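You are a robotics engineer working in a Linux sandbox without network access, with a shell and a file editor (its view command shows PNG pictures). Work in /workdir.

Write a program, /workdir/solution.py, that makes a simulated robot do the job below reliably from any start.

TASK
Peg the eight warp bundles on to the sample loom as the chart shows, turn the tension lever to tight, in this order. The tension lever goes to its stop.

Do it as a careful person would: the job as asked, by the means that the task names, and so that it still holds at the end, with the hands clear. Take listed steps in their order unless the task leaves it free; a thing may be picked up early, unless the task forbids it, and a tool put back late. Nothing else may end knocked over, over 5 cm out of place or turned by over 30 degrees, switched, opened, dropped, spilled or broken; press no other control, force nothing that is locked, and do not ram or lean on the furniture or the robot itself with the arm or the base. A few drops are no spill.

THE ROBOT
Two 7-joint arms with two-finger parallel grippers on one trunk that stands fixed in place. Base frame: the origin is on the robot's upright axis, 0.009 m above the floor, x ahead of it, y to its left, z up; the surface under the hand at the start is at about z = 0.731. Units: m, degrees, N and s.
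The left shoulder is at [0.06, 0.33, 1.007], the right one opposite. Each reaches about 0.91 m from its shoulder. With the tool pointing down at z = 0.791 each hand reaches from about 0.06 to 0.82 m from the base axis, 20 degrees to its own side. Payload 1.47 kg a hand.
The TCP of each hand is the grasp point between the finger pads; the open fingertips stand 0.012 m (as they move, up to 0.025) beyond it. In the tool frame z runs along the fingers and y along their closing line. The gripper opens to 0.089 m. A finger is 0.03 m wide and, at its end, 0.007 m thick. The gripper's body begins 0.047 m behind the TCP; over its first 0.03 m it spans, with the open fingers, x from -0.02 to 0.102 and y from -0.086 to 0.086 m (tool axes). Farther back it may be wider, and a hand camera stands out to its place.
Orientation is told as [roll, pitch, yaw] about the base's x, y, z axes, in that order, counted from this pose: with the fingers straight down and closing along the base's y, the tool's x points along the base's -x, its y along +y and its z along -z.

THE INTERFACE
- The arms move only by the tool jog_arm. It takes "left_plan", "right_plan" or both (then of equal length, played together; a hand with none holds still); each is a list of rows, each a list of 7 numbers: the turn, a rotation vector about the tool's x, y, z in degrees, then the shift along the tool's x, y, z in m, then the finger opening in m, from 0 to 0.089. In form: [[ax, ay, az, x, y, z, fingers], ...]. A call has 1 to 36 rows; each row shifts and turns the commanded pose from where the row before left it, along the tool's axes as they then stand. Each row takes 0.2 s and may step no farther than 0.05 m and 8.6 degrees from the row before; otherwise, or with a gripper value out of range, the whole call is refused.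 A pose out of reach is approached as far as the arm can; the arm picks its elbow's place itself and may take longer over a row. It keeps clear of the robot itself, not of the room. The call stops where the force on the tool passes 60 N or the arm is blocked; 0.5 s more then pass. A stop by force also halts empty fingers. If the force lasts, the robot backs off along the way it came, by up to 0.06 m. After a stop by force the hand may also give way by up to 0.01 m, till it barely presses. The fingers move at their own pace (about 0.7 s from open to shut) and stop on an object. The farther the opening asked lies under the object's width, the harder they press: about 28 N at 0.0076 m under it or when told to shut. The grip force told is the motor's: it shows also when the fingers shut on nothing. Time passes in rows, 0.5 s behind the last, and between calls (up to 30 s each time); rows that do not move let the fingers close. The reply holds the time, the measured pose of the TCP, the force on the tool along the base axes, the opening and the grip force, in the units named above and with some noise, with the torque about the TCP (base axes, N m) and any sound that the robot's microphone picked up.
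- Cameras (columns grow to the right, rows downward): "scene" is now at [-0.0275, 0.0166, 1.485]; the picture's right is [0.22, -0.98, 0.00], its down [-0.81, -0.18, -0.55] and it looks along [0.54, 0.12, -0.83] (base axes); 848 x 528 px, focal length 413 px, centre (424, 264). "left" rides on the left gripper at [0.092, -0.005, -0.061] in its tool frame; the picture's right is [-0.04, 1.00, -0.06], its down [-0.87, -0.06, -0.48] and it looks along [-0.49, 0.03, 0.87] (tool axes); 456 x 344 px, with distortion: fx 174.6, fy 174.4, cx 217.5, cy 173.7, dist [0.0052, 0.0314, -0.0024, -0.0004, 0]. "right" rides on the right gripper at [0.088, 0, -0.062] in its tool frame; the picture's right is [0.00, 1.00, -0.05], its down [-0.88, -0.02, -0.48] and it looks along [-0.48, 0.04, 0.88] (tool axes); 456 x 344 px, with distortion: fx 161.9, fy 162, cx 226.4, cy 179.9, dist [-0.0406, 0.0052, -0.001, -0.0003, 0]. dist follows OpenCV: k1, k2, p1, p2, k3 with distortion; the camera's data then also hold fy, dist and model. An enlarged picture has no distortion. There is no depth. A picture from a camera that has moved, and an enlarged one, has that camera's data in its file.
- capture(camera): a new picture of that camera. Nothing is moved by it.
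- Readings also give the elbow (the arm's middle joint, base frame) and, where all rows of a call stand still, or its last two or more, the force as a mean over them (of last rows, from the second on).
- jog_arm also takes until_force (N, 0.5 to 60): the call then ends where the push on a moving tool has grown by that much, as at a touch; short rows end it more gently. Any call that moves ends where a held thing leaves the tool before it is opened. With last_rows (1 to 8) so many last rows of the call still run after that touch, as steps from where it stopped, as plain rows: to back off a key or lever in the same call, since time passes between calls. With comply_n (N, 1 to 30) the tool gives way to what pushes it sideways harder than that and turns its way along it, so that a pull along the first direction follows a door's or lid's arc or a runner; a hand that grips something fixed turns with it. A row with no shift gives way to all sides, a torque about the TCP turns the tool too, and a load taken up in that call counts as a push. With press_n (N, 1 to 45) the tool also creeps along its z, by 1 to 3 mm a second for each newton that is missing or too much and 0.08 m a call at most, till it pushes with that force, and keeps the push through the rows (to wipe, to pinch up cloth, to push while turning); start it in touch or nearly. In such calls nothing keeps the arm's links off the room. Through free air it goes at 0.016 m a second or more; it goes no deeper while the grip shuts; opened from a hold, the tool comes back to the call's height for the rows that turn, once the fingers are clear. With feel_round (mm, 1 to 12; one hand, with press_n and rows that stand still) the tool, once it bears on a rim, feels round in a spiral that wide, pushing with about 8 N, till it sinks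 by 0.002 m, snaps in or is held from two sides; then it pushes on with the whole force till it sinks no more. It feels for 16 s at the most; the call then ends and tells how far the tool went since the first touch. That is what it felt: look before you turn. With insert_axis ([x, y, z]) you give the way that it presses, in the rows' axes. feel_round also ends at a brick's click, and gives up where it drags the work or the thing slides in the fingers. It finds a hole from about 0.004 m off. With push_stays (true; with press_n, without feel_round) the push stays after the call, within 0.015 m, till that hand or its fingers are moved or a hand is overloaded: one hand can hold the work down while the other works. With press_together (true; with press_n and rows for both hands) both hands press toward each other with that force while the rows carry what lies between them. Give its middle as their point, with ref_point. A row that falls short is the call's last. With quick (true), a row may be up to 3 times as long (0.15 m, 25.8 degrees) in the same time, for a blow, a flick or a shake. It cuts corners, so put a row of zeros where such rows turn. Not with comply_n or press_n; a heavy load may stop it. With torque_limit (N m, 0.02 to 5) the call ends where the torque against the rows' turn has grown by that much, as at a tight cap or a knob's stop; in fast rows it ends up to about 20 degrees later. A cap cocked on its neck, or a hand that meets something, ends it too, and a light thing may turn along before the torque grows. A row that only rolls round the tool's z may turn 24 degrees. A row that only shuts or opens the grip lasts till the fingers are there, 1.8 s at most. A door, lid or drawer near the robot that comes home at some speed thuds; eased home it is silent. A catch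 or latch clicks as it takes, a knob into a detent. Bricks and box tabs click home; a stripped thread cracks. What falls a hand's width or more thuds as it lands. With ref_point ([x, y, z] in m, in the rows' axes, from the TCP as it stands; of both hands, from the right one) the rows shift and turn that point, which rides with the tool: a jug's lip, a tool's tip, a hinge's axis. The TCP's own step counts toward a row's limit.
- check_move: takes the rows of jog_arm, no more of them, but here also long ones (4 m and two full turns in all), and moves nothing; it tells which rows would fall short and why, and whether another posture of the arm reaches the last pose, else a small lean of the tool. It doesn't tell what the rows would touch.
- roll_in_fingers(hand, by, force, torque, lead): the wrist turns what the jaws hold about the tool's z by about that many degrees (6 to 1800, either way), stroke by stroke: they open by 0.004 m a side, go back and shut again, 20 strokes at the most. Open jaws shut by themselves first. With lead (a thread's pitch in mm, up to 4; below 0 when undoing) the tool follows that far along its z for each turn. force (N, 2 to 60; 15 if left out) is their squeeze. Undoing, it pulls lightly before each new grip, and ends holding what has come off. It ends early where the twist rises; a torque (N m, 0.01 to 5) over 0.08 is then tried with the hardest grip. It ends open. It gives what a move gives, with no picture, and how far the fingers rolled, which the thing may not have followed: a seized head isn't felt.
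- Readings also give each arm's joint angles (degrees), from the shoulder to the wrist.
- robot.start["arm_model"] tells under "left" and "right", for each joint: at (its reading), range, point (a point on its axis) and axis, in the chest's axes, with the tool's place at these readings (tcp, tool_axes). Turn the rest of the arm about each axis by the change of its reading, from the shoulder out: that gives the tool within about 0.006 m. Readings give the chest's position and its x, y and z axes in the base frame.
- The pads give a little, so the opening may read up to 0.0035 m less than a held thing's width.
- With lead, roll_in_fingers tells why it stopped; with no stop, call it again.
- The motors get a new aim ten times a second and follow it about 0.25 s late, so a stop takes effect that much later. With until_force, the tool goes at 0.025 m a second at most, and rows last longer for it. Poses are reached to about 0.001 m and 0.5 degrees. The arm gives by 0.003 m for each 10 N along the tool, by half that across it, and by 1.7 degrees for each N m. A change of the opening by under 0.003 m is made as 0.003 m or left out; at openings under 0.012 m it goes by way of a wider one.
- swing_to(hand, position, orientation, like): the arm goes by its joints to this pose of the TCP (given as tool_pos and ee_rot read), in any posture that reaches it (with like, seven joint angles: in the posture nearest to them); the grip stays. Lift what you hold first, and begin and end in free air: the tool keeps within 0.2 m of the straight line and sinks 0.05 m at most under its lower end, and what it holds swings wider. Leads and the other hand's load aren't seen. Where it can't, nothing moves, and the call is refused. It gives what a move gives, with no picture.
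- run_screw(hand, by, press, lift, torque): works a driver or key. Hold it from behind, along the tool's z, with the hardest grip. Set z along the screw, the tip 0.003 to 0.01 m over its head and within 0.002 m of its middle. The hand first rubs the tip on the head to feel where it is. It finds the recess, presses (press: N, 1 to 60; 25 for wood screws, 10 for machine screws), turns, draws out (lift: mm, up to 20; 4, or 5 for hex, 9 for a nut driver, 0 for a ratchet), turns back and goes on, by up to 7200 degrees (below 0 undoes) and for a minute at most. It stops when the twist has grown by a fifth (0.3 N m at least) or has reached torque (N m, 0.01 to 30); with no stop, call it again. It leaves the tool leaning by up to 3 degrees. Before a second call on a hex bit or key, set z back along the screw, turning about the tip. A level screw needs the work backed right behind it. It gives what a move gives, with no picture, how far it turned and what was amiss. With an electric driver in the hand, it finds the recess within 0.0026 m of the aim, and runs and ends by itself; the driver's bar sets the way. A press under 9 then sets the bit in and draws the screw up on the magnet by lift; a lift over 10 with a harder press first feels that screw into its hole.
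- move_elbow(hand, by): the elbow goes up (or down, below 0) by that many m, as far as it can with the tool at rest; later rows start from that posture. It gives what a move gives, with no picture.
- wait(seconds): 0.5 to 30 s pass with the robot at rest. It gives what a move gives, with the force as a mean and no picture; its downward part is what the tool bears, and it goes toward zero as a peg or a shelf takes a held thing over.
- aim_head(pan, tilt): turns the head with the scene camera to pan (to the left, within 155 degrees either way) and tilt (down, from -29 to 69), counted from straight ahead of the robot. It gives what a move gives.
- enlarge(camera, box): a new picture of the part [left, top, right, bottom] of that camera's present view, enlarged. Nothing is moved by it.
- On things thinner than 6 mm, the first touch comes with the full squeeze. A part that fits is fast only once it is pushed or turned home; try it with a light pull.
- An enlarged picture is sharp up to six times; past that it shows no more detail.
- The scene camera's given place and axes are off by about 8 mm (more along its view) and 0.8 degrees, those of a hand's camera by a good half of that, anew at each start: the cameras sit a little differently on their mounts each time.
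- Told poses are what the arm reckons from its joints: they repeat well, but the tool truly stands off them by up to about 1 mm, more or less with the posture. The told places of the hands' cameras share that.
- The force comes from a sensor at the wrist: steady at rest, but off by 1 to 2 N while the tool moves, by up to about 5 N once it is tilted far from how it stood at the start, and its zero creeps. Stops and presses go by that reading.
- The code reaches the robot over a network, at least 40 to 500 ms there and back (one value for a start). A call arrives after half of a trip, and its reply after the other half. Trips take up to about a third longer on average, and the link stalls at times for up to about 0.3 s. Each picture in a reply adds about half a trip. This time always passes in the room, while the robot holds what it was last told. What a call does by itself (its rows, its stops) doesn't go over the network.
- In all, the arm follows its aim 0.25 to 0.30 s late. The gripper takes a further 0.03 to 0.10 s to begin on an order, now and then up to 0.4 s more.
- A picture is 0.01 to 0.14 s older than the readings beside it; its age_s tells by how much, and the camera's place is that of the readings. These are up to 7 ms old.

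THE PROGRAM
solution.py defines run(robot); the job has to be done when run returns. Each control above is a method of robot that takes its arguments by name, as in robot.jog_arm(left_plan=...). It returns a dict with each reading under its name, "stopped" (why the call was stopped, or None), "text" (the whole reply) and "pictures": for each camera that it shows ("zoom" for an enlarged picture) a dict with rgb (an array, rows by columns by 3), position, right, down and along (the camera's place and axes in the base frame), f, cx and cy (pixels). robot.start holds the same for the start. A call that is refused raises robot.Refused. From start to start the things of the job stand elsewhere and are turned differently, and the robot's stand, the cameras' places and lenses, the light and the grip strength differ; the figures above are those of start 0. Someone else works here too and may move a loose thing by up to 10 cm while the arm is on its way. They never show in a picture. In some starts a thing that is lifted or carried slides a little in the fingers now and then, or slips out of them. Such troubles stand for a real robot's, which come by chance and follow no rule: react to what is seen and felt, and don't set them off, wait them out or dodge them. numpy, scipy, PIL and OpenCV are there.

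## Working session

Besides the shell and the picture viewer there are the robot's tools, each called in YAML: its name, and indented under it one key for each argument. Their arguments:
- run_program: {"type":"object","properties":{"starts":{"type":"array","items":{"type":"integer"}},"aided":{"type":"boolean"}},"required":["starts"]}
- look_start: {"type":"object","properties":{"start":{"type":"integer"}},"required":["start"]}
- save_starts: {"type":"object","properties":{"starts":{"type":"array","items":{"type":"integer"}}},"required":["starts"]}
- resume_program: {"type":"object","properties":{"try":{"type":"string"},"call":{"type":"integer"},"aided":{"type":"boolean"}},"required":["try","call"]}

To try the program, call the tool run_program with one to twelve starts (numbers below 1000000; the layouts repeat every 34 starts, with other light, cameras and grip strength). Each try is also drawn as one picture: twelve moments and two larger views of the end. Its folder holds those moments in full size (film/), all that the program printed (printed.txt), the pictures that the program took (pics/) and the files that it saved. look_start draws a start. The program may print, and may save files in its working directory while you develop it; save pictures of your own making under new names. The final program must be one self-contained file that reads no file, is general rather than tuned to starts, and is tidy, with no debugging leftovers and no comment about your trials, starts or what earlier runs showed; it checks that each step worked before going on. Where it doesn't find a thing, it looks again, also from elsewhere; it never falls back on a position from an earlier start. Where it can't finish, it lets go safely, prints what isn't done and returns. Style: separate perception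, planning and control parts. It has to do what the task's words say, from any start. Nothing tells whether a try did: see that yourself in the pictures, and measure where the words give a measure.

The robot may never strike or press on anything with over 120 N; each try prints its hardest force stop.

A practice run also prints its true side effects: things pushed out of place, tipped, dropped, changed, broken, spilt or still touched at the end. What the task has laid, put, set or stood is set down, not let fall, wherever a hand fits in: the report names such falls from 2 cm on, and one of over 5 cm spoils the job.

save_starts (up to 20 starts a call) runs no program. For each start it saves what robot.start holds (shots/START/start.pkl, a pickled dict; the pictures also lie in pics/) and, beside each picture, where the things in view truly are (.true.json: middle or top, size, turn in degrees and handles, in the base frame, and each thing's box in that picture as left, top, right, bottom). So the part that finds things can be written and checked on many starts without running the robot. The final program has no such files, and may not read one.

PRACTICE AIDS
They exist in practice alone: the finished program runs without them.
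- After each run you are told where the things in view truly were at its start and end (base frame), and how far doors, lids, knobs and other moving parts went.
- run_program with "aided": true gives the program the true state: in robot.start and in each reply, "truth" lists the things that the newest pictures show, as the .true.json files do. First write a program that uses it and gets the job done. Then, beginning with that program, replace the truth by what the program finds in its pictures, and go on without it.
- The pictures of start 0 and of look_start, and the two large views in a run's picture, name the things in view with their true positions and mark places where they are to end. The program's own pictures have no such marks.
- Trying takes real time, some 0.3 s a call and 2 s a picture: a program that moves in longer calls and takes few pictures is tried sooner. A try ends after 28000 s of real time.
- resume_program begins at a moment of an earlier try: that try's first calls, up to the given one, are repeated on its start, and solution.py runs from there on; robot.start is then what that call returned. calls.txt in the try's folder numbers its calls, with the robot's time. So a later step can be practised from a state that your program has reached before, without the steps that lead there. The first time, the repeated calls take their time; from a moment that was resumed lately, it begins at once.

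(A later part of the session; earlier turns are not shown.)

```bash
cd /workdir && wc -l src/*.py && cat src/a_head.py src/o_poses.py src/q_setup.py src/t_job.py
```

```text
    98 src/a_head.py
    94 src/b_view.py
   141 src/c_loom.py
   175 src/d_peg.py
    68 src/e_chart.py
   229 src/f_table.py
    22 src/g_lever.py
    70 src/m_kin.py
   250 src/n_grasp.py
   103 src/o_poses.py
   248 src/p_rig.py
    63 src/q_setup.py
   231 src/r_fetch.py
   239 src/s_string.py
   127 src/t_job.py
  2158 total
"""Warp the sample loom as its chart shows, then pull the tension lever to tight.

One hand lifts a bundle off the table. Its pegs hang head down, so each hand in turn catches one
from below, along the peg's axis. Both hands then lay the cord into its lane and press the pegs home.
Lengths are in metres and angles in degrees; poses are 4 x 4 matrices in the base frame.
"""
import itertools
from dataclasses import dataclass

import cv2
import numpy as np
from scipy import ndimage, optimize
from scipy.spatial import cKDTree
from scipy.spatial.transform import Rotation

X, Y, Z = np.eye(3)


# ======================================================================================
# Geometry
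# ======================================================================================

def norm(v):
    return np.linalg.norm(v, axis=-1)


def unit(v):
    v = np.asarray(v, float)
    return v / np.maximum(np.linalg.norm(v, axis=-1, keepdims=True), 1e-12)


def turn(axis, degrees):
    return Rotation.from_rotvec(unit(axis) * degrees, degrees=True).as_matrix()


def rotvec(matrix):
    return Rotation.from_matrix(matrix).as_rotvec(degrees=True)


def wrap(degrees):
    return (degrees + 180.0) % 360.0 - 180.0


def heading(v):
    return np.degrees(np.arctan2(v[1], v[0]))


def angle_between(a, b):
    return np.degrees(np.arccos(np.clip(unit(a) @ unit(b), -1.0, 1.0)))


def roll_pitch_yaw(matrix):
    yaw = heading(matrix[:, 0])
    rest = turn(Z, -yaw) @ matrix
    return np.array([heading([rest[1, 1], -rest[1, 2]]), heading([rest[0, 0], -rest[2, 0]]), yaw])


def pose_of(position=(0.0, 0.0, 0.0), axes=np.eye(3)):
    pose = np.eye(4)
    pose[:3, :3], pose[:3, 3] = axes, position
    return pose


def inverse(pose):
    return pose_of(-pose[:3, :3].T @ pose[:3, 3], pose[:3, :3].T)


def apply(pose, points):
    return np.asarray(points, float) @ pose[:3, :3].T + pose[:3, 3]


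def shifted(pose, by):
    return pose_of(pose[:3, 3] + by, pose[:3, :3])


def at_height(pose, z):
    return shifted(pose, (z - pose[2, 3]) * Z)


def blend(a, b, share):
    between = Rotation.from_rotvec(share * rotvec(a[:3, :3].T @ b[:3, :3]), degrees=True).as_matrix()
    return pose_of(a[:3, 3] + share * (b[:3, 3] - a[:3, 3]), a[:3, :3] @ between)


def axes_from(z, x):
    """Right-handed axes with this z and an x as near as can be to the one given."""
    z = unit(z)
    y = unit(np.cross(z, x))
    return np.column_stack([np.cross(y, z), y, z])


def lattice(*ticks):
    return np.stack(np.meshgrid(*ticks, indexing="ij"), -1)


FINGERS_DOWN = axes_from(-Z, -X)


# ======================================================================================
# Planning: a bundle between two hands, and the lever
# ======================================================================================

HELD = Peg(np.array([-0.0105, 0.0, 0.039]), turn(Y, -20.0) @ Z)   # in tool axes: a peg held ready for its hole


def inward(side, elevation, roll):
    """Tool axes that point toward the other hand's side; the camera is on top at roll 0 and below at -180."""
    return turn(X, -side * elevation) @ axes_from(-side * Y, Z) @ turn(Z, side * roll)


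def attitude(side, pose):
    """The elevation and roll of a tool that points inward."""
    elevation = heading([-side * pose[1, 2], pose[2, 2]])
    roll = side * heading(inward(side, elevation, 0.0).T @ pose[:3, 0])
    return np.array([elevation, wrap(roll + 90.0) - 90.0])


def bringing(held_point, place, axes):
    """The tool pose with these axes that has a point of what it holds at this place."""
    return pose_of(place - axes @ held_point, axes)


def is_ready(held):
    """Whether a peg held like this can be pressed into its hole."""
    off = held.at(HEAD_MIDDLE) - HELD.at(HEAD_MIDDLE)
    return angle_between(held.axis, HELD.axis) < 19.0 and abs(off[0]) < 0.007 and -0.007 < off[2] < 0.009


def station_top(loom, hands):
    """Where a bundle is held up for its pegs to be caught: beside the loom, with room for an arm below it."""
    x, y, z = loom.point(0.09, -0.28, 0.69)
    for top in np.linspace([max(x, 0.45), max(y, -0.14), z], [0.45, -0.05, z], 9):
        if all(hand.kinematics.ease(bringing([0.03, 0.0, 0.015], top, inward(hand.side, 0.0, -180.0))) > 15.0 for hand in hands):
            break
    return top


def within_reach(kinematics, pose):
    """The pose, with the tool leaning outward as far as the arm needs to reach it."""
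    hinge = np.cross(pose[:3, 3] - kinematics.shoulder, Z)
    choices = [pose_of(pose[:3, 3], turn(hinge, lean) @ pose[:3, :3]) for lean in range(0, 70, 6)]
    return next((choice for choice in choices if kinematics.ease(choice) > 12.0), pose)


def passing_path(side, pose, held, place, final_attitude, bulge):
    """Poses that take a held peg's cord end to this place, bowing out to the hand's own side."""
    band, first = held.at(BAND), attitude(side, pose)
    start = apply(pose, band)
    return [bringing(band, start + share * (place - start) + side * bulge * np.sin(np.pi * share) * Y,
                     inward(side, *(first + share * (final_attitude - first)))) for share in np.linspace(0.125, 1.0, 8)]


def catching_pose(side, peg):
    elevation = np.clip(heading([-side * peg.axis[1], peg.axis[2]]) - 20.0, 56.0, 77.0)
    return bringing(HELD.at(HEAD_MIDDLE), peg.at(HEAD_MIDDLE), inward(side, elevation, -180.0))


@dataclass
class Socket:
    """A hole, the yaw with which a hand comes to it, and whether a peg was heard to go home in it."""
    hole: np.ndarray
    yaw: float
    has_clicked: bool = False

    def pose(self, side, held, offset):
        """The tool pose that has the held peg upright, with its tip so far from the hole's mouth."""
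        axes = turn(Z, self.yaw) @ inward(side, -70.0, 0.0)
        pin = axes @ held.axis
        return bringing(held.at(PIN_TIP), self.hole + offset, turn(np.cross(pin, -Z), angle_between(pin, -Z)) @ axes)


def share_out(hands, loom, lane):
    """For each hand its socket in this lane, such that both arms are at ease."""
    def best(hand, bar):
        sockets = {lean: Socket(loom.holes[bar, lane], loom.yaw + hand.side * lean) for lean in (0, 10, 20, 30)}
        return max(((min(hand.kinematics.ease(socket.pose(hand.side, hand.held, 0.08 * Z)), 30.0) - lean / 2, socket)
                    for lean, socket in sockets.items()), key=lambda choice: choice[0])

    plans = [[best(hand, bar) for hand, bar in zip(hands, bars)] for bars in ((BACK, APRON), (APRON, BACK))]
    plan = max(plans, key=lambda choices: min(ease for ease, _ in choices))
    return {hand: socket for hand, (_, socket) in zip(hands, plan)}


def knob_pose(loom, angle):
    """The frame of the lever's knob, with z along the lever."""
    return loom.frame @ pose_of(LEVER_PIVOT, turn(Y, angle)) @ pose_of(KNOB_MIDDLE * Z)


def knob_hold(kinematics, loom, angle):
    """The tool's pose on the knob, about end-on, with which the arm is at ease over the lever's whole way."""
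    def hold(roll, lean):
        return pose_of(axes=turn(Z, roll) @ turn(Y, lean)) @ pose_of(0.006 * Z, FINGERS_DOWN)

    def merit(turns):
        ease = min(kinematics.ease(knob_pose(loom, at) @ hold(*turns) @ pose_of(-back * Z))
                   for at in (angle, 0.0, -32.0) for back in (0.0, 0.07))
        return min(ease, 20.0) - np.abs(turns).sum() / 4

    return hold(*max(itertools.product((0, -20), (0, -12, 12, -24, 24)), key=merit))


# ======================================================================================
# Control: getting to know the workplace
# ======================================================================================

def park(hand):
    goal = pose_of([0.42, 0.04 + 0.40 * hand.side, 1.10], turn(Z, -60.0 * hand.side) @ FINGERS_DOWN)
    insist(hand.is_at(goal) or hand.swing(goal), f"the {hand.name} arm could not be got out of the way")
    if hand.opening < 0.08 and not hand.has_peg:
        hand.let_go(WIDE_OPEN)


def locate_loom(hand):
    park(hand.other)
    for x, y, distance, tilt in ((0.5, 0.16, 0.42, 0), (0.5, 0.06, 0.36, 10), (0.5, 0.27, 0.36, 10), (0.5, 0.16, 0.36, 20),
                                 (0.45, -0.02, 0.4, 10), (0.5, 0.4, 0.4, 10), (0.62, 0.16, 0.38, 25)):
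        middle = np.array([x, y, ROUGH_BAR_HEIGHT])
        if hand.swing(within_reach(hand.kinematics, hand.viewpoint(middle, distance, -80.0, tilt))):
            loom = find_loom(hand.look(middle, 0.27), middle)
            if loom is not None:
                return loom
    raise Trouble("the loom was not found")


def measure_loom(rig, loom):
    """Sight the holes from many sides, which also tells how each camera sits on its hand."""
    middle = loom.holes.mean((0, 1))
    sightings, miss = {hand: [] for hand in rig.hands}, np.inf
    for hand in rig.hands:
        park(hand.other)
        for distance, yaw, tilt, sway in ((0.25, 35, 30, 0), (0.22, 70, 35, -60), (0.34, 100, 25, 0), (0.22, 130, 30, 70),
                                          (0.21, 185, 0, 0), (0.25, 110, 10, 0), (0.28, 60, 15, -30), (0.23, 90, 20, 30)):
            bearing = hand.bearing(middle)
            goal = hand.viewpoint(middle, distance, bearing - hand.side * yaw, tilt, bearing + hand.side * sway)
            if len(sightings[hand]) == 5 or not hand.swing(goal):
                continue
            view = hand.look(loom.holes, 0.025)
            found = sight_holes(view, loom)
            if len(found) >= 6:
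                sightings[hand].append((view.seen_from(view.pose @ inverse(hand.correction)), found))
                loom, corrections, miss = adjust(loom, sightings)
                for camera, correction in corrections.items():
                    camera.correction = correction
    if miss > 0.001 or min(map(len, sightings.values())) < 3:
        raise Trouble("the loom's holes could not be measured")
    return loom


def study_chart(hand, loom):
    """The colours of the lanes, from the chart that stands behind the loom."""
    for y, distance, tilt, yaw in ((0.32, 0.42, 50, 70), (0.36, 0.46, 58, 90), (0.22, 0.42, 45, 60),
                                   (0.0, 0.50, 55, 70), (-0.25, 0.55, 60, 70)):
        target = loom.point(0.40, y, 0.04)
        goal = hand.viewpoint(target, distance, hand.bearing(target) - hand.side * yaw, tilt, hand.bearing(target))
        if not hand.swing(goal):
            continue
        wide = hand.look(target, 0.3)
        for outline in list(ladders(wide))[::3]:
            palette = read_chart(hand.look(wide.eye + distance * wide.rays(outline), 0.03))
            if palette is not None:
                return palette
    raise Trouble("the chart could not be read")


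# ======================================================================================
# Control: the tension lever
# ======================================================================================

def sight_lever(hand, loom):
    target = apply(loom.frame, LEVER_PIVOT + 0.045 * Z)
    for tilt, toward in ((40, 70), (45, 95), (35, 45), (55, 85)):
        goal = hand.viewpoint(target, 0.26, loom.yaw + 90.0, tilt, loom.yaw + toward)
        if hand.kinematics.ease(goal) < 8.0 or not hand.swing(goal):
            continue
        angle = lever_angle(hand.look(target, 0.09).within(loom.frame))
        if angle is not None:
            return angle
    raise Trouble("the tension lever was not found")


def pull_lever(hand, loom, angle):
    """Take the knob and turn the lever toward tight till it goes no farther. Returns the angle of its stop."""
    def reached():
        x, _, z = loom.local((hand.pose @ inverse(hold))[:3, 3]) - LEVER_PIVOT
        return heading([z, x])

    hand.opening, hold = 0.045, knob_hold(hand.kinematics, loom, angle)
    ready = knob_pose(loom, angle) @ hold @ pose_of(-0.06 * Z)
    insist(hand.carry(within_reach(hand.kinematics, shifted(ready, 0.1 * Z))) and hand.move(ready, step=0.025)
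           and hand.move(knob_pose(loom, angle) @ hold, step=0.005, until_force=8.0), "the hand was stopped short of the lever")
    free_force = hand.force
    hand.grip(0.0)
    insist(0.017 < hand.width < 0.03, "the lever's knob is not in the fingers")
    angles, loads = [reached()], [0.0]
    for aim in np.arange(angle - 4.0, -80.0, -4.0):
        insist(hand.move(knob_pose(loom, aim) @ hold, loaded=True), "the lever could not be turned")
        angles.append(reached())
        loads.append(abs((hand.force - free_force) @ knob_pose(loom, aim)[:3, 0]))
        stands = len(angles) > 3 and angles[-3] - angles[-1] < 3.5 and loads[-1] - loads[-3] > 7.0
        if stands and angles[-1] < 0.0 or loads[-1] > HARDEST_PUSH:
            break
    hand.move(knob_pose(loom, reached()) @ hold, loaded=True)
    hand.grip(0.045)
    hand.move(hand.aim @ pose_of(-0.07 * Z), step=0.02)
    insist(stands and angles[-1] < 0.0, "the lever did not come to its stop")
    return angles[-1]


def tighten(rig, loom):
    hand = rig.right
    park(rig.left)
    stop = pull_lever(hand, loom, sight_lever(hand, loom))
    hand.move(shifted(hand.aim, 0.1 * Z), opening=WIDE_OPEN)
    insist(sight_lever(hand, loom) < stop + 7.0, "the lever went back from its stop")


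# ======================================================================================
# The job
# ======================================================================================

MOST_SETBACKS = 8   # in a row


class Job:
    """What is known and what is done so far."""

    def __init__(self, rig):
        self.rig, self.strung, self.is_tight = rig, set(), False
        self.loom = self.palette = self.table = self.station = None

    def next_step(self):
        if self.table is None:
            self.look_round()
        elif len(self.strung) < LANES:
            self.string_one()
        else:
            tighten(self.rig, self.loom)
            self.is_tight = True

    def look_round(self):
        loom = locate_loom(self.rig.left)
        self.rig.left.kinematics.fence = loom.frame @ pose_of(BENCH_END * Y)
        self.loom = measure_loom(self.rig, loom)
        self.palette = study_chart(self.rig.left, self.loom)
        self.table = Table(self.rig, self.loom, self.palette, self.strung)
        self.station = Station(self.rig, self.loom)

    def string_one(self):
        self.table.fetch()
        for _ in range(4):
            lane = int(nearest_lane(self.station.take_both_pegs(), self.palette)[0])
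            insist(lane not in self.strung, "the bundle's colour is that of a lane that is done")
            sockets = share_out(self.rig.hands, self.loom, lane)
            if peg_on(self.rig, sockets):
                are_home = [make_sure(hand, socket) for hand, socket in sockets.items()]
                self.rig.move({hand: [within_reach(hand.kinematics, shifted(hand.aim, 0.12 * (Z + hand.side * Y)))]
                               for hand in sockets})
                insist(all(are_home), f"a peg of lane {lane + 1} is not home")
                self.strung.add(lane)
                return
        raise Trouble("the pegs did not go into their holes")

    def free_hands(self):
        """Lay down what is held, and get both hands up and empty."""
        if all(hand.has_peg for hand in self.rig.hands):
            self.station.let_hang(self.rig.left)
        for hand in sorted(self.rig.hands, key=lambda hand: hand.has_peg):
            if hand.has_peg:
                park(hand.other)
                self.table.lay_down(hand)
            withdraw(hand)
            hand.move(within_reach(hand.kinematics, at_height(hand.aim, max(hand.aim[2, 3], ROUGH_BAR_HEIGHT + 0.22))))
        if self.table:
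            self.table.forget()

    def report(self):
        lanes = [str(lane + 1) for lane in range(LANES) if lane not in self.strung]
        if lanes:
            print(f"Not done: lanes {', '.join(lanes)} are not pegged on.")
        print("All bundles are pegged on and the lever is at tight." if self.is_tight else "Not done: the lever is not at tight.")


def run(robot):
    job, setbacks = Job(Rig(robot)), 0
    while not job.is_tight and setbacks < MOST_SETBACKS:
        setbacks = 0 if attempt(job.next_step) else setbacks + 1
        if setbacks:
            attempt(job.free_hands)
    for hand in job.rig.hands:
        attempt(park, hand)
    job.report()
```

```bash
cd /workdir && cat src/r_fetch.py src/s_string.py
```

```text
# ======================================================================================
# Control: fetching bundles from the table
# ======================================================================================

# In the loom's frame: x and y looked at, half the width seen, distance, tilt, heading of the tilt.
LOOKOUTS = ((0.12, -0.35, 0.27, 0.44, 0, 0), (0.12, 0.35, 0.27, 0.44, 0, 0), (0.12, 0.01, 0.22, 0.42, 0, 0),
            (0.14, -0.01, 0.17, 0.33, 30, 0), (0.25, -0.22, 0.22, 0.40, 8, 0), (0.25, 0.22, 0.22, 0.42, 8, 0),
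            (-0.02, -0.20, 0.20, 0.36, 15, 45), (-0.02, 0.20, 0.20, 0.36, 15, -45),
            (0.12, -0.55, 0.25, 0.42, 10, -90), (0.12, 0.55, 0.25, 0.42, 25, 90))
CARRY_HEIGHT = 0.36


class Table:
    """Finds the loose bundles, lifts the one that comes off most easily, and lays bundles down."""

    def __init__(self, rig, loom, palette, strung):
        self.rig, self.loom, self.palette, self.strung = rig, loom, palette, strung
        self.boards, self.pale = {}, np.zeros(PLAN.shape[:2], bool)
        self.views, self.sightings = {}, {}
        self.failures = []

    def hand_for(self, y):
        return self.rig.left if y > 0.0 else self.rig.right

    @property
    def bundles(self):
        return sum(self.sightings.values(), [])

    @property
    def missing(self):
        return set(range(LANES)) - {bundle.lane for bundle in self.bundles} - self.strung

    def cords(self, but_lane=None):
        return np.vstack([np.empty((0, 3))] + [bundle.cord[bundle.shows] for bundle in self.bundles if bundle.lane != but_lane])

    def terrain(self, but_peg=None, but_cord=None):
        heights = np.maximum(ground_heights(self.boards.values()), obstacle_heights(self.loom, self.pale, self.strung))
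        pegs = [peg for bundle in self.bundles for peg in bundle.pegs if not but_peg or peg.gap(but_peg) > 0.012]
        return Terrain(heights, pegs, self.cords(but_cord))

    def forget(self, lane=None):
        """Drop what was seen along with this lane's bundle, or everything."""
        self.sightings = {lookout: bundles for lookout, bundles in self.sightings.items()
                          if lane is not None and all(bundle.lane != lane for bundle in bundles)}

    def look_out(self, hand, x, y, half, distance, tilt=0, toward=0):
        """A view of this part of the table and the pegs that lie there."""
        loom = self.loom
        goal = within_reach(hand.kinematics, hand.viewpoint(loom.point(x, y, LYING), distance,
                                                            loom.yaw - 90.0 * hand.side, tilt, loom.yaw + toward))
        if hand.has_peg:
            hand.carry(goal)
        else:
            insist(hand.swing(goal), "a part of the table could not be looked at")
            hand.grip(WIDE_OPEN)
        corners = lattice([x - half, x + half], [y - half, y + half], [LYING]).reshape(-1, 3)
        view = hand.look_sharply(apply(loom.frame, corners)).within(loom.frame)
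        pegs = find_pegs(view, footprint(corners) & (~LOOM_AREA | (abs(y) < 0.1)))
        if pegs:
            hand.gains = white_balance(view, pegs)
        return view, pegs

    def survey(self, lookout):
        hand, self.sightings[lookout] = self.hand_for(lookout[1]), []
        park(hand.other)
        view, pegs = self.look_out(hand, *lookout)
        boards, pale = find_furniture(view, pegs)
        for frame, size in boards:
            self.boards.setdefault(frame[1, 3] > 0.0, (frame, size))
        self.pale |= pale
        bundles, ground = find_bundles(view, pegs, self.palette / hand.gains), ground_heights(self.boards.values())
        for bundle in bundles:
            bundle.pegs = [settled(peg, view.eye, ground) for peg in bundle.pegs]
            bundle.cord = draped(bundle, view.eye, ground)
        self.sightings[lookout] = [bundle for bundle in bundles if bundle.lane not in self.strung]
        self.views[lookout] = view, self.palette / hand.gains

    def seek_cords(self, lookout):
        """Add the bundles of which only the cord is to be seen from this lookout."""
        view, palette = self.views.pop(lookout)
        for lane in self.missing:
            bundle = find_by_cord(view, open_ground(self.pale, self.cords()), lane, palette[lane])
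            if bundle:
                bundle.cord = draped(bundle, view.eye, ground_heights(self.boards.values()))
                self.sightings[lookout].append(bundle)

    def surcharge(self, grasp):
        """What a grasp costs for straining the arm, and for being like those that have failed."""
        kinematics = self.hand_for(grasp.place[1]).kinematics
        for back in (APPROACH, 0.0):
            joints = kinematics.elbow_up(self.loom.frame @ grasp.pose @ pose_of(-back * Z))
            if joints is None or min(kinematics.spare(joints), joints[3] - 10.0) < 12.0:
                return np.inf
        return abs(joints[6] - 60.0) / 500.0 + 2.0 * sum(map(grasp.is_like, self.failures))

    def best_on_peg(self, peg, allowed=lambda grasp: True):
        terrain, cords = self.terrain(but_peg=peg), self.cords()
        grasps = sum((head_grasps(peg, terrain, cords, opening) for opening in (0.026, 0.034)), end_grasps(peg, terrain, cords))
        return best_grasp(filter(allowed, grasps), terrain, self.surcharge)

    def best_on_cord(self, bundle):
        terrain, others = self.terrain(but_cord=bundle.lane), self.cords(bundle.lane)
        grasps = sum((cord_grasps(bundle, terrain, others, opening) for opening in (0.026, 0.015)), [])
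        return best_grasp(grasps, terrain, self.surcharge)

    def choices(self):
        """The ways to take a bundle, each with its rank: first comes what lies in or by the loom, last what lies under others."""
        choices = []
        for bundle in self.bundles:
            grasps = [self.best_on_peg(peg) for peg in bundle.pegs]
            if all(grasp is None or grasp.cost > 3.0 for grasp in grasps) or runs_through_loom(bundle):
                grasps.append(self.best_on_cord(bundle))
            for grasp in filter(None, grasps):
                x, y, _ = grasp.place
                urgency = 3.5 * np.all(np.abs(bundle.cord[bundle.shows, 1]) < 0.22)
                if runs_through_loom(bundle):
                    urgency = 8.0 - 20.0 * abs(x - RADDLE)
                choices.append((grasp.cost + 4.0 * len(bundle.under) + np.sign(y) - urgency, grasp, bundle))
        return choices

    def choose(self):
        """Look beside the loom, into it if a bundle may lie there, and farther if none can be taken; then choose one."""
        for lookout in LOOKOUTS[:4]:
            if lookout not in self.sightings and (self.missing or any(map(runs_through_loom, self.bundles))):
                attempt(self.survey, lookout)
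        for lookout in LOOKOUTS[:2]:
            if lookout in self.sightings and lookout in self.views:
                self.seek_cords(lookout)
        choices = self.choices()
        for lookout in LOOKOUTS:
            if lookout not in self.sightings and all(grasp.cost > 7.0 for _, grasp, _ in choices):
                attempt(self.survey, lookout)
                choices = self.choices()
        insist(choices, "no bundle is to be seen that can be taken")
        return min(choices, key=lambda choice: choice[0])[1:]

    def look_again(self, hand, grasp):
        """The grasp, suited to where its peg is seen from close by."""
        def level(peg):
            return [(peg.at(HEAD_MIDDLE) - grasp.place)[2] / 0.003, peg.axis[2] / 0.15]

        view = hand.look(apply(self.loom.frame, grasp.peg.ends), 0.025).within(self.loom.frame)
        peg, share = seek_peg(view, [grasp.peg], 0.012, level)
        peg = settled(peg, view.eye, ground_heights(self.boards.values()))
        insist(share > 0.4 and peg.gap(grasp.peg) < 0.012, "the peg is no longer where it was seen")
        return (self.best_on_peg(peg, lambda other: other.pose[:3, 0] @ grasp.pose[:3, 0] > 0.6)
                or Grasp(shifted(grasp.pose, (peg.at(HEAD_MIDDLE) - grasp.place) * (X + Y)), grasp.opening, peg, grasp.cost))

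    def approach(self, hand, grasp):
        """Bring the hand over a peg or cord; returns the grasp as it is to be made."""
        ready = self.loom.frame @ grasp.pose @ pose_of(-APPROACH * Z)
        above = within_reach(hand.kinematics, at_height(ready, self.loom.frame[2, 3] + 0.18))
        park(hand.other)
        hand.opening = grasp.opening
        insist(hand.carry(above) and hand.move(ready, step=0.025), "the hand was stopped above the bundle")
        return self.look_again(hand, grasp) if grasp.peg else grasp

    def pinch(self, hand, grasp):
        """Close the fingers on a peg or, bearing lightly on the ground, on a cord."""
        goal = self.loom.frame @ grasp.pose
        hand.move(goal @ pose_of(-(APPROACH - 0.01) * Z), opening=grasp.opening)
        free_force = hand.force
        insist(hand.move(goal @ pose_of(-0.012 * Z), step=0.005, until_force=6.0), "the fingers met something on their way down")
        hand.feel_toward(shifted(goal, -(0.001 if grasp.peg else 0.012) * Z), 0.0035, free_force, 4.0)
        if grasp.peg:
            hand.relax(free_force)
        hand.grip(0.0)
        hand.relax(free_force)
        hand.held = grasp.peg and grasp.peg.moved(inverse(hand.pose) @ self.loom.frame)
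        if not (hand.has_peg if grasp.peg else 0.0005 < hand.width < 0.009):
            hand.let_go(grasp.opening)
            raise Trouble("the fingers did not get hold")

    def lift(self, hand, grasp, bundle):
        path = [within_reach(hand.kinematics, self.loom.frame @ pose) for pose in lift_path(grasp, bundle, self.terrain())]
        start = hand.pose
        if not hand.move(*path, step=0.005, until_force=9.0) and hand.width > 0.0005:
            hand.move(path[0], step=0.02)
            hand.move(start, step=0.005, until_force=5.0)
            hand.let_go(grasp.opening)
            raise Trouble("the bundle is caught on something")
        high = within_reach(hand.kinematics, at_height(hand.aim, self.loom.frame[2, 3] + CARRY_HEIGHT))
        insist(hand.width > 0.0005 and hand.move(high, step=0.025, steady=True), "the bundle slipped as it was lifted")

    def hangs_alone(self, hand, bundle):
        """Whether the bundles that the lifted one touched still have their pegs or their cords on the table."""
        near = [other for other in self.bundles
                if other.lane != bundle.lane and cKDTree(other.cord).query(bundle.cord)[0].min() < 0.012]
        if not near:
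            return True
        x, y, _ = np.vstack([other.cord for other in [bundle, *near]]).mean(0)
        view, pegs = self.look_out(hand, x, y, 0.28, 0.52)
        palette = self.palette / hand.gains
        lanes = [nearest_lane(peg_colours(view, peg)[1], palette)[0] for peg in pegs]
        return all(lanes.count(other.lane) >= max(len(other.pegs), 1)
                   or cord_shows(view, palette[other.lane], other.cord).mean() > 0.4 for other in near)

    def fetch(self):
        """Lift a bundle by one peg. One that is had by its cord, or takes another along, is first laid on open ground."""
        for _ in range(8):
            grasp, bundle = self.choose()
            hand = self.hand_for(grasp.place[1])
            try:
                grasp = self.approach(hand, grasp)
            finally:
                self.failures.append(grasp)
            self.pinch(hand, grasp)
            self.lift(hand, grasp, bundle)
            if grasp.peg and self.hangs_alone(hand, bundle):
                self.failures.pop()
                self.forget(bundle.lane)
                return
            self.lay_down(hand)
            self.forget()
        raise Trouble("no bundle could be lifted by itself")

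    def lay_down(self, hand):
        """Lay out the bundle that hangs from this hand on open ground, drawing it along so that its pegs lie flat."""
        first, last = free_strip(self.terrain(), hand.side)
        axes = turn(Z, -60.0 * hand.side) @ FINGERS_DOWN
        high, *sinking, down, clear = (
            within_reach(hand.kinematics, self.loom.frame @ pose_of(first + share * (last - first) + height * Z, axes))
            for share, height in ((0.0, CARRY_HEIGHT - TABLE), (0.0, 0.28 if hand.held else 0.2), (0.7, 0.07), (1.0, 0.07),
                                  (1.0, FINGERTIP + 0.003), (1.0, 0.25)))
        hand.carry(high)
        hand.move(*sinking, step=0.015)
        hand.move(down, step=0.005, until_force=4.0)
        hand.let_go(hand.width + 0.02)
        hand.move(sinking[-1], clear, step=0.02)


# ======================================================================================
# Control: getting both pegs of a bundle the right way into the hands
# ======================================================================================

def between_pads(peg):
    return [peg.at(HEAD_MIDDLE)[1] / 0.002, peg.axis[1] / 0.03]


def hanging(peg):
    return [max(angle_between(peg.axis, Z) - 22.0, 0.0) / 1.5]


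class Station:
    """The place in free air where a bundle is passed from hand to hand."""

    def __init__(self, rig, loom):
        self.rig, self.top = rig, station_top(loom, rig.hands)
        self.length = CORD_LENGTH

    def hold_up(self, hand):
        goal = bringing(hand.held.at(BAND), self.top, inward(hand.side, 0.0, -180.0))
        if not hand.is_at(goal):
            withdraw(hand.other)
            park(hand.other)
            insist(hand.carry(goal) or not hand.has_peg, "the bundle could not be held up")
        return hand.has_peg

    def find_hanging(self, hand):
        """The peg at the cord's lower end, once it hangs still; None if it is not seen."""
        def seek(place, reach):
            guesses = [Peg(place, Z)] + [Peg(place, turn(Z, way) @ turn(X, 16.0) @ Z) for way in range(0, 360, 45)]
            peg, share = seek_peg(hand.look(place, reach + 0.025), guesses, reach, hanging)
            is_below = angle_between(self.top - peg.seat, Z) < 20.0 and peg.seat[2] < self.top[2] - 0.08
            return peg if share > 0.55 and is_below and norm(peg.seat - place) < 2.0 * reach else None

        recent, misses = [], 0
        for _ in range(30):
            peg = seek(recent[-1].seat if recent else self.top - (CORD_LENGTH - 0.05 * (misses % 3)) * Z, 0.045)
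            recent, misses = (recent[-2:] + [peg], misses) if peg else ([], misses + 1)
            if misses > 8 or not hand.other.has_peg:
                return None
            if peg is None or max(peg.gap(earlier) for earlier in recent) > 0.004:
                recent = recent[-1:]
                self.rig.wait(2.3)
            elif len(recent) == 3:
                break
        return peg

    def catch(self, hand):
        """Take the hanging peg by its head, from below."""
        hand.opening, hand.held = WIDE_OPEN, None
        watch = pose_of(self.top - (self.length - 0.01) * Z + 0.09 * hand.side * Y, inward(hand.side, 0.0, -180.0))
        if not hand.carry(watch):
            return
        peg = self.find_hanging(hand)
        if not hand.other.has_peg:
            return
        insist(peg, "the hanging peg is not to be seen")
        from_side = hand.look(peg.ends, 0.02)
        if not hand.move(catching_pose(hand.side, peg) @ pose_of(-0.04 * Z), opening=0.06):
            return
        from_below = hand.look(peg.ends, 0.02)
        closer, share = fit_peg([from_side, from_below], peg)
        peg = closer if share > 0.5 else peg
        self.length = min(norm(self.top - peg.at(BAND)), CORD_LENGTH)
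        if hand.move(catching_pose(hand.side, peg), step=0.015):
            hand.grip(0.0)
            hand.held = HELD
        if not hand.has_peg:
            hand.let_go(0.06)
            hand.move(hand.aim @ pose_of(-0.05 * Z), watch)

    def pass_to(self, places, attitudes, bulge):
        return self.rig.move({hand: passing_path(hand.side, hand.aim, hand.held, places[hand], attitudes, bulge)
                              for hand in self.rig.hands}, step=0.03)

    def let_hang(self, hand):
        """Bring this hand under the other one, and leave its peg hanging there."""
        places = {hand.other: self.top, hand: self.top - (self.length - 0.025) * Z}
        if self.pass_to(places, [0.0, -180.0], 0.3 * self.length) and hand.other.has_peg:
            hand.move(shifted(hand.aim, -0.02 * Z), step=0.005, until_force=3.0)
            if hand.other.has_peg:
                hand.let_go(hand.width + 0.014)
                hand.move(hand.aim @ pose_of(-0.07 * Z), opening=0.06, step=0.015)
                self.length = CORD_LENGTH

    def inspect(self):
        """Let each camera measure the peg in the other hand. Returns the colour of the bands; None if it failed."""
        places = {hand: self.top - 0.245 * Z + 0.045 * hand.side * Y for hand in self.rig.hands}
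        if not self.pass_to(places, [-10.0, 0.0], 0.04):
            return None
        colours = []
        for hand in self.rig.hands:
            view = hand.other.look(HELD.moved(hand.pose).ends, 0.015).within(hand.pose)
            guesses = [HELD.moved(pose_of(HELD.at(HEAD_MIDDLE), turn(Y, tilt)) @ pose_of(-HELD.at(HEAD_MIDDLE)))
                       for tilt in (0, -12, 12, -25, 25)]
            peg, share = seek_peg(view, guesses, 0.014, between_pads)
            if share < 0.45:
                self.let_hang(hand)
                return None
            colours.append(peg_colours(view, peg)[1] * white_balance(view, [peg]))
            hand.held = Peg(peg.seat * (X + Z), unit(peg.axis * (X + Z)))
        return np.mean(colours, 0)

    def take_both_pegs(self):
        """Go on until each hand has one peg ready for its hole. Returns the bundle's colour."""
        self.length = CORD_LENGTH
        for _ in range(16):
            holders = [hand for hand in self.rig.hands if hand.has_peg]
            unready = [hand for hand in holders if not is_ready(hand.held)]
            insist(holders, "the bundle slipped out of the fingers")
            if len(holders) == 1:
                if self.hold_up(holders[0]):
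                    self.catch(holders[0].other)
            elif unready:
                self.let_hang(max(unready, key=lambda hand: hand.held.gap(HELD)))
            else:
                colour = self.inspect()
                if colour is not None and all(hand.has_peg and is_ready(hand.held) for hand in holders):
                    return colour
        raise Trouble("the pegs could not be taken the right way")


def withdraw(hand):
    """Draw back an empty hand that is still at its work."""
    if hand.opening < 0.08:
        hand.let_go(hand.opening or min(hand.width + 0.014, WIDE_OPEN))
        hand.move(hand.aim @ pose_of(-0.08 * Z), step=0.02)


# ======================================================================================
# Control: pegging a bundle on to the loom
# ======================================================================================

HARDEST_PUSH = 48.0


def depth_in(hand, socket):
    return socket.hole[2] - apply(hand.pose, hand.held.at(PIN_TIP))[2]


def hover(sockets, height, spread=1.0):
    """For each hand the pose at this height over its hole, with the hands so far apart against the holes."""
    middle = np.mean([socket.hole for socket in sockets.values()], 0)
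    return {hand: socket.pose(hand.side, hand.held, height * Z + (spread - 1.0) * (socket.hole - middle))
            for hand, socket in sockets.items()}


def move_over(rig, sockets, stages, **options):
    poses = [hover(sockets, *stage) for stage in stages]
    return (rig.move({hand: [stage[hand] for stage in poses] for hand in sockets}, **options)
            and all(hand.has_peg for hand in sockets))


def bring_over(rig, sockets):
    """Carry the bundle over its lane, lower its cord between the pins of the raddle, and aim each pin at its hole."""
    turning = {hand: [pose_of(pose[:3, 3] + 0.04 * hand.side * Y, inward(hand.side, -30.0, 0.0))]
               for hand, pose in hover(sockets, 0.28, 0.6).items()}
    if not (rig.move(turning, step=0.035) and move_over(rig, sockets, [(0.15, 0.7), (0.11, 0.7)], step=0.03)
            and move_over(rig, sockets, [(0.09, 0.9), (0.06, 1.03), (0.035, 1.03)], step=0.005, until_force=7.0)):
        return False
    for hand, socket in sockets.items():
        view = hand.look([socket.hole, *hand.held.moved(hand.pose).ends], 0.012)
        hand.held, hole = refit_held(view.within(hand.pose), hand.held), centre_hole(view, socket.hole)
        if hole is not None:
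            socket.hole = hole
    return move_over(rig, sockets, [(0.006, 1.03), (0.004, 1.0)], step=0.01)


def push_down(hand, free_force, most, way):
    """Push in short steps till a click, this load or the end of this way; then take the load off.

    A side load jams the pin in its hole, so the hand gives way to that first.
    """
    clicks, lowest = hand.rig.clicks, hand.pose[2, 3] - way
    for _ in range(45):
        load = hand.force - free_force
        if hand.rig.clicks > clicks or load[2] > most or hand.pose[2, 3] < lowest:
            break
        yielding = np.clip(np.interp(load[2], [0.0, 8.0], [0.00005, 0.0004]) * (X + Y) * load, -0.001, 0.001)
        jams = load[2] > 8.0 and norm(load[:2]) > 1.5
        hand.move(shifted(hand.aim, yielding - (0.0 if jams else 0.002) * Z), loaded=True)
    hand.relax(free_force)
    return hand.rig.clicks > clicks


def enter(hand, socket, free_force):
    """Slide the pin into the mouth of its hole, trying round about if it meets the rim. Returns whether it is in."""
    around = [turn(Z, socket.yaw + way) @ (0.003 * X) for way in (90, -90, 30, -150, 150, -30)]
    for offset in [0 * X, *around]:
        hand.move(*(socket.pose(hand.side, hand.held, offset + height * Z) for height in (0.004, -0.002)), loaded=True)
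        socket.has_clicked = push_down(hand, free_force, 5.0, 0.005)
        if depth_in(hand, socket) > 0.003 or not hand.has_peg:
            return hand.has_peg
        hand.move(shifted(hand.aim, 0.006 * Z))
    return False


def peg_on(rig, sockets):
    """Push both pegs in and let go of them; but lift both clear again if one does not enter. Returns whether they are in."""
    if bring_over(rig, sockets):
        free_forces = {hand: hand.force for hand in sockets}
        if all(enter(hand, socket, free_forces[hand]) for hand, socket in sockets.items()):
            for hand, socket in sockets.items():
                socket.has_clicked = socket.has_clicked or push_down(hand, free_forces[hand], HARDEST_PUSH, PIN_TIP)
            for hand in sockets:
                hand.opening, hand.held = 0.03, None
            rig.move({hand: [hand.aim] for hand in sockets})
            rig.move({hand: [shifted(hand.aim, 0.06 * Z)] for hand in sockets}, step=0.02)
            return True
    middle = np.mean([hand.aim[:3, 3] for hand in sockets], 0)
    rig.move({hand: [shifted(hand.aim, 0.03 * Z), shifted(hand.aim, 0.1 * Z + 0.3 * (middle - hand.aim[:3, 3]))]
              for hand in sockets}, step=0.015)
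    return False


def press_home(hand, socket):
    """Press on the peg's head with the shut fingers. Returns whether it clicked."""
    def tips_at(height):
        axes = turn(Z, socket.yaw) @ inward(hand.side, -80.0, 0.0)
        return bringing(FINGERTIP * Z, socket.hole + (height - HEAD_END) * Z, axes)

    hand.move(tips_at(0.04), opening=0.0, step=0.015)
    free_force = hand.force
    hand.move(tips_at(PIN_TIP), step=0.005, until_force=6.0)
    has_clicked = push_down(hand, free_force, HARDEST_PUSH, hand.pose[2, 3] - tips_at(-0.003)[2, 3])
    hand.move(tips_at(0.04), step=0.02)
    hand.grip(0.03)
    return has_clicked


def make_sure(hand, socket):
    """Whether the peg is home in the end; it is pressed again unless it has clicked and is seen to sit."""
    def sits():
        return is_seated(hand.look(Peg(socket.hole, -Z).ends, 0.02), socket.hole)

    return socket.has_clicked and sits() or press_home(hand, socket) or socket.has_clicked or sits()
```

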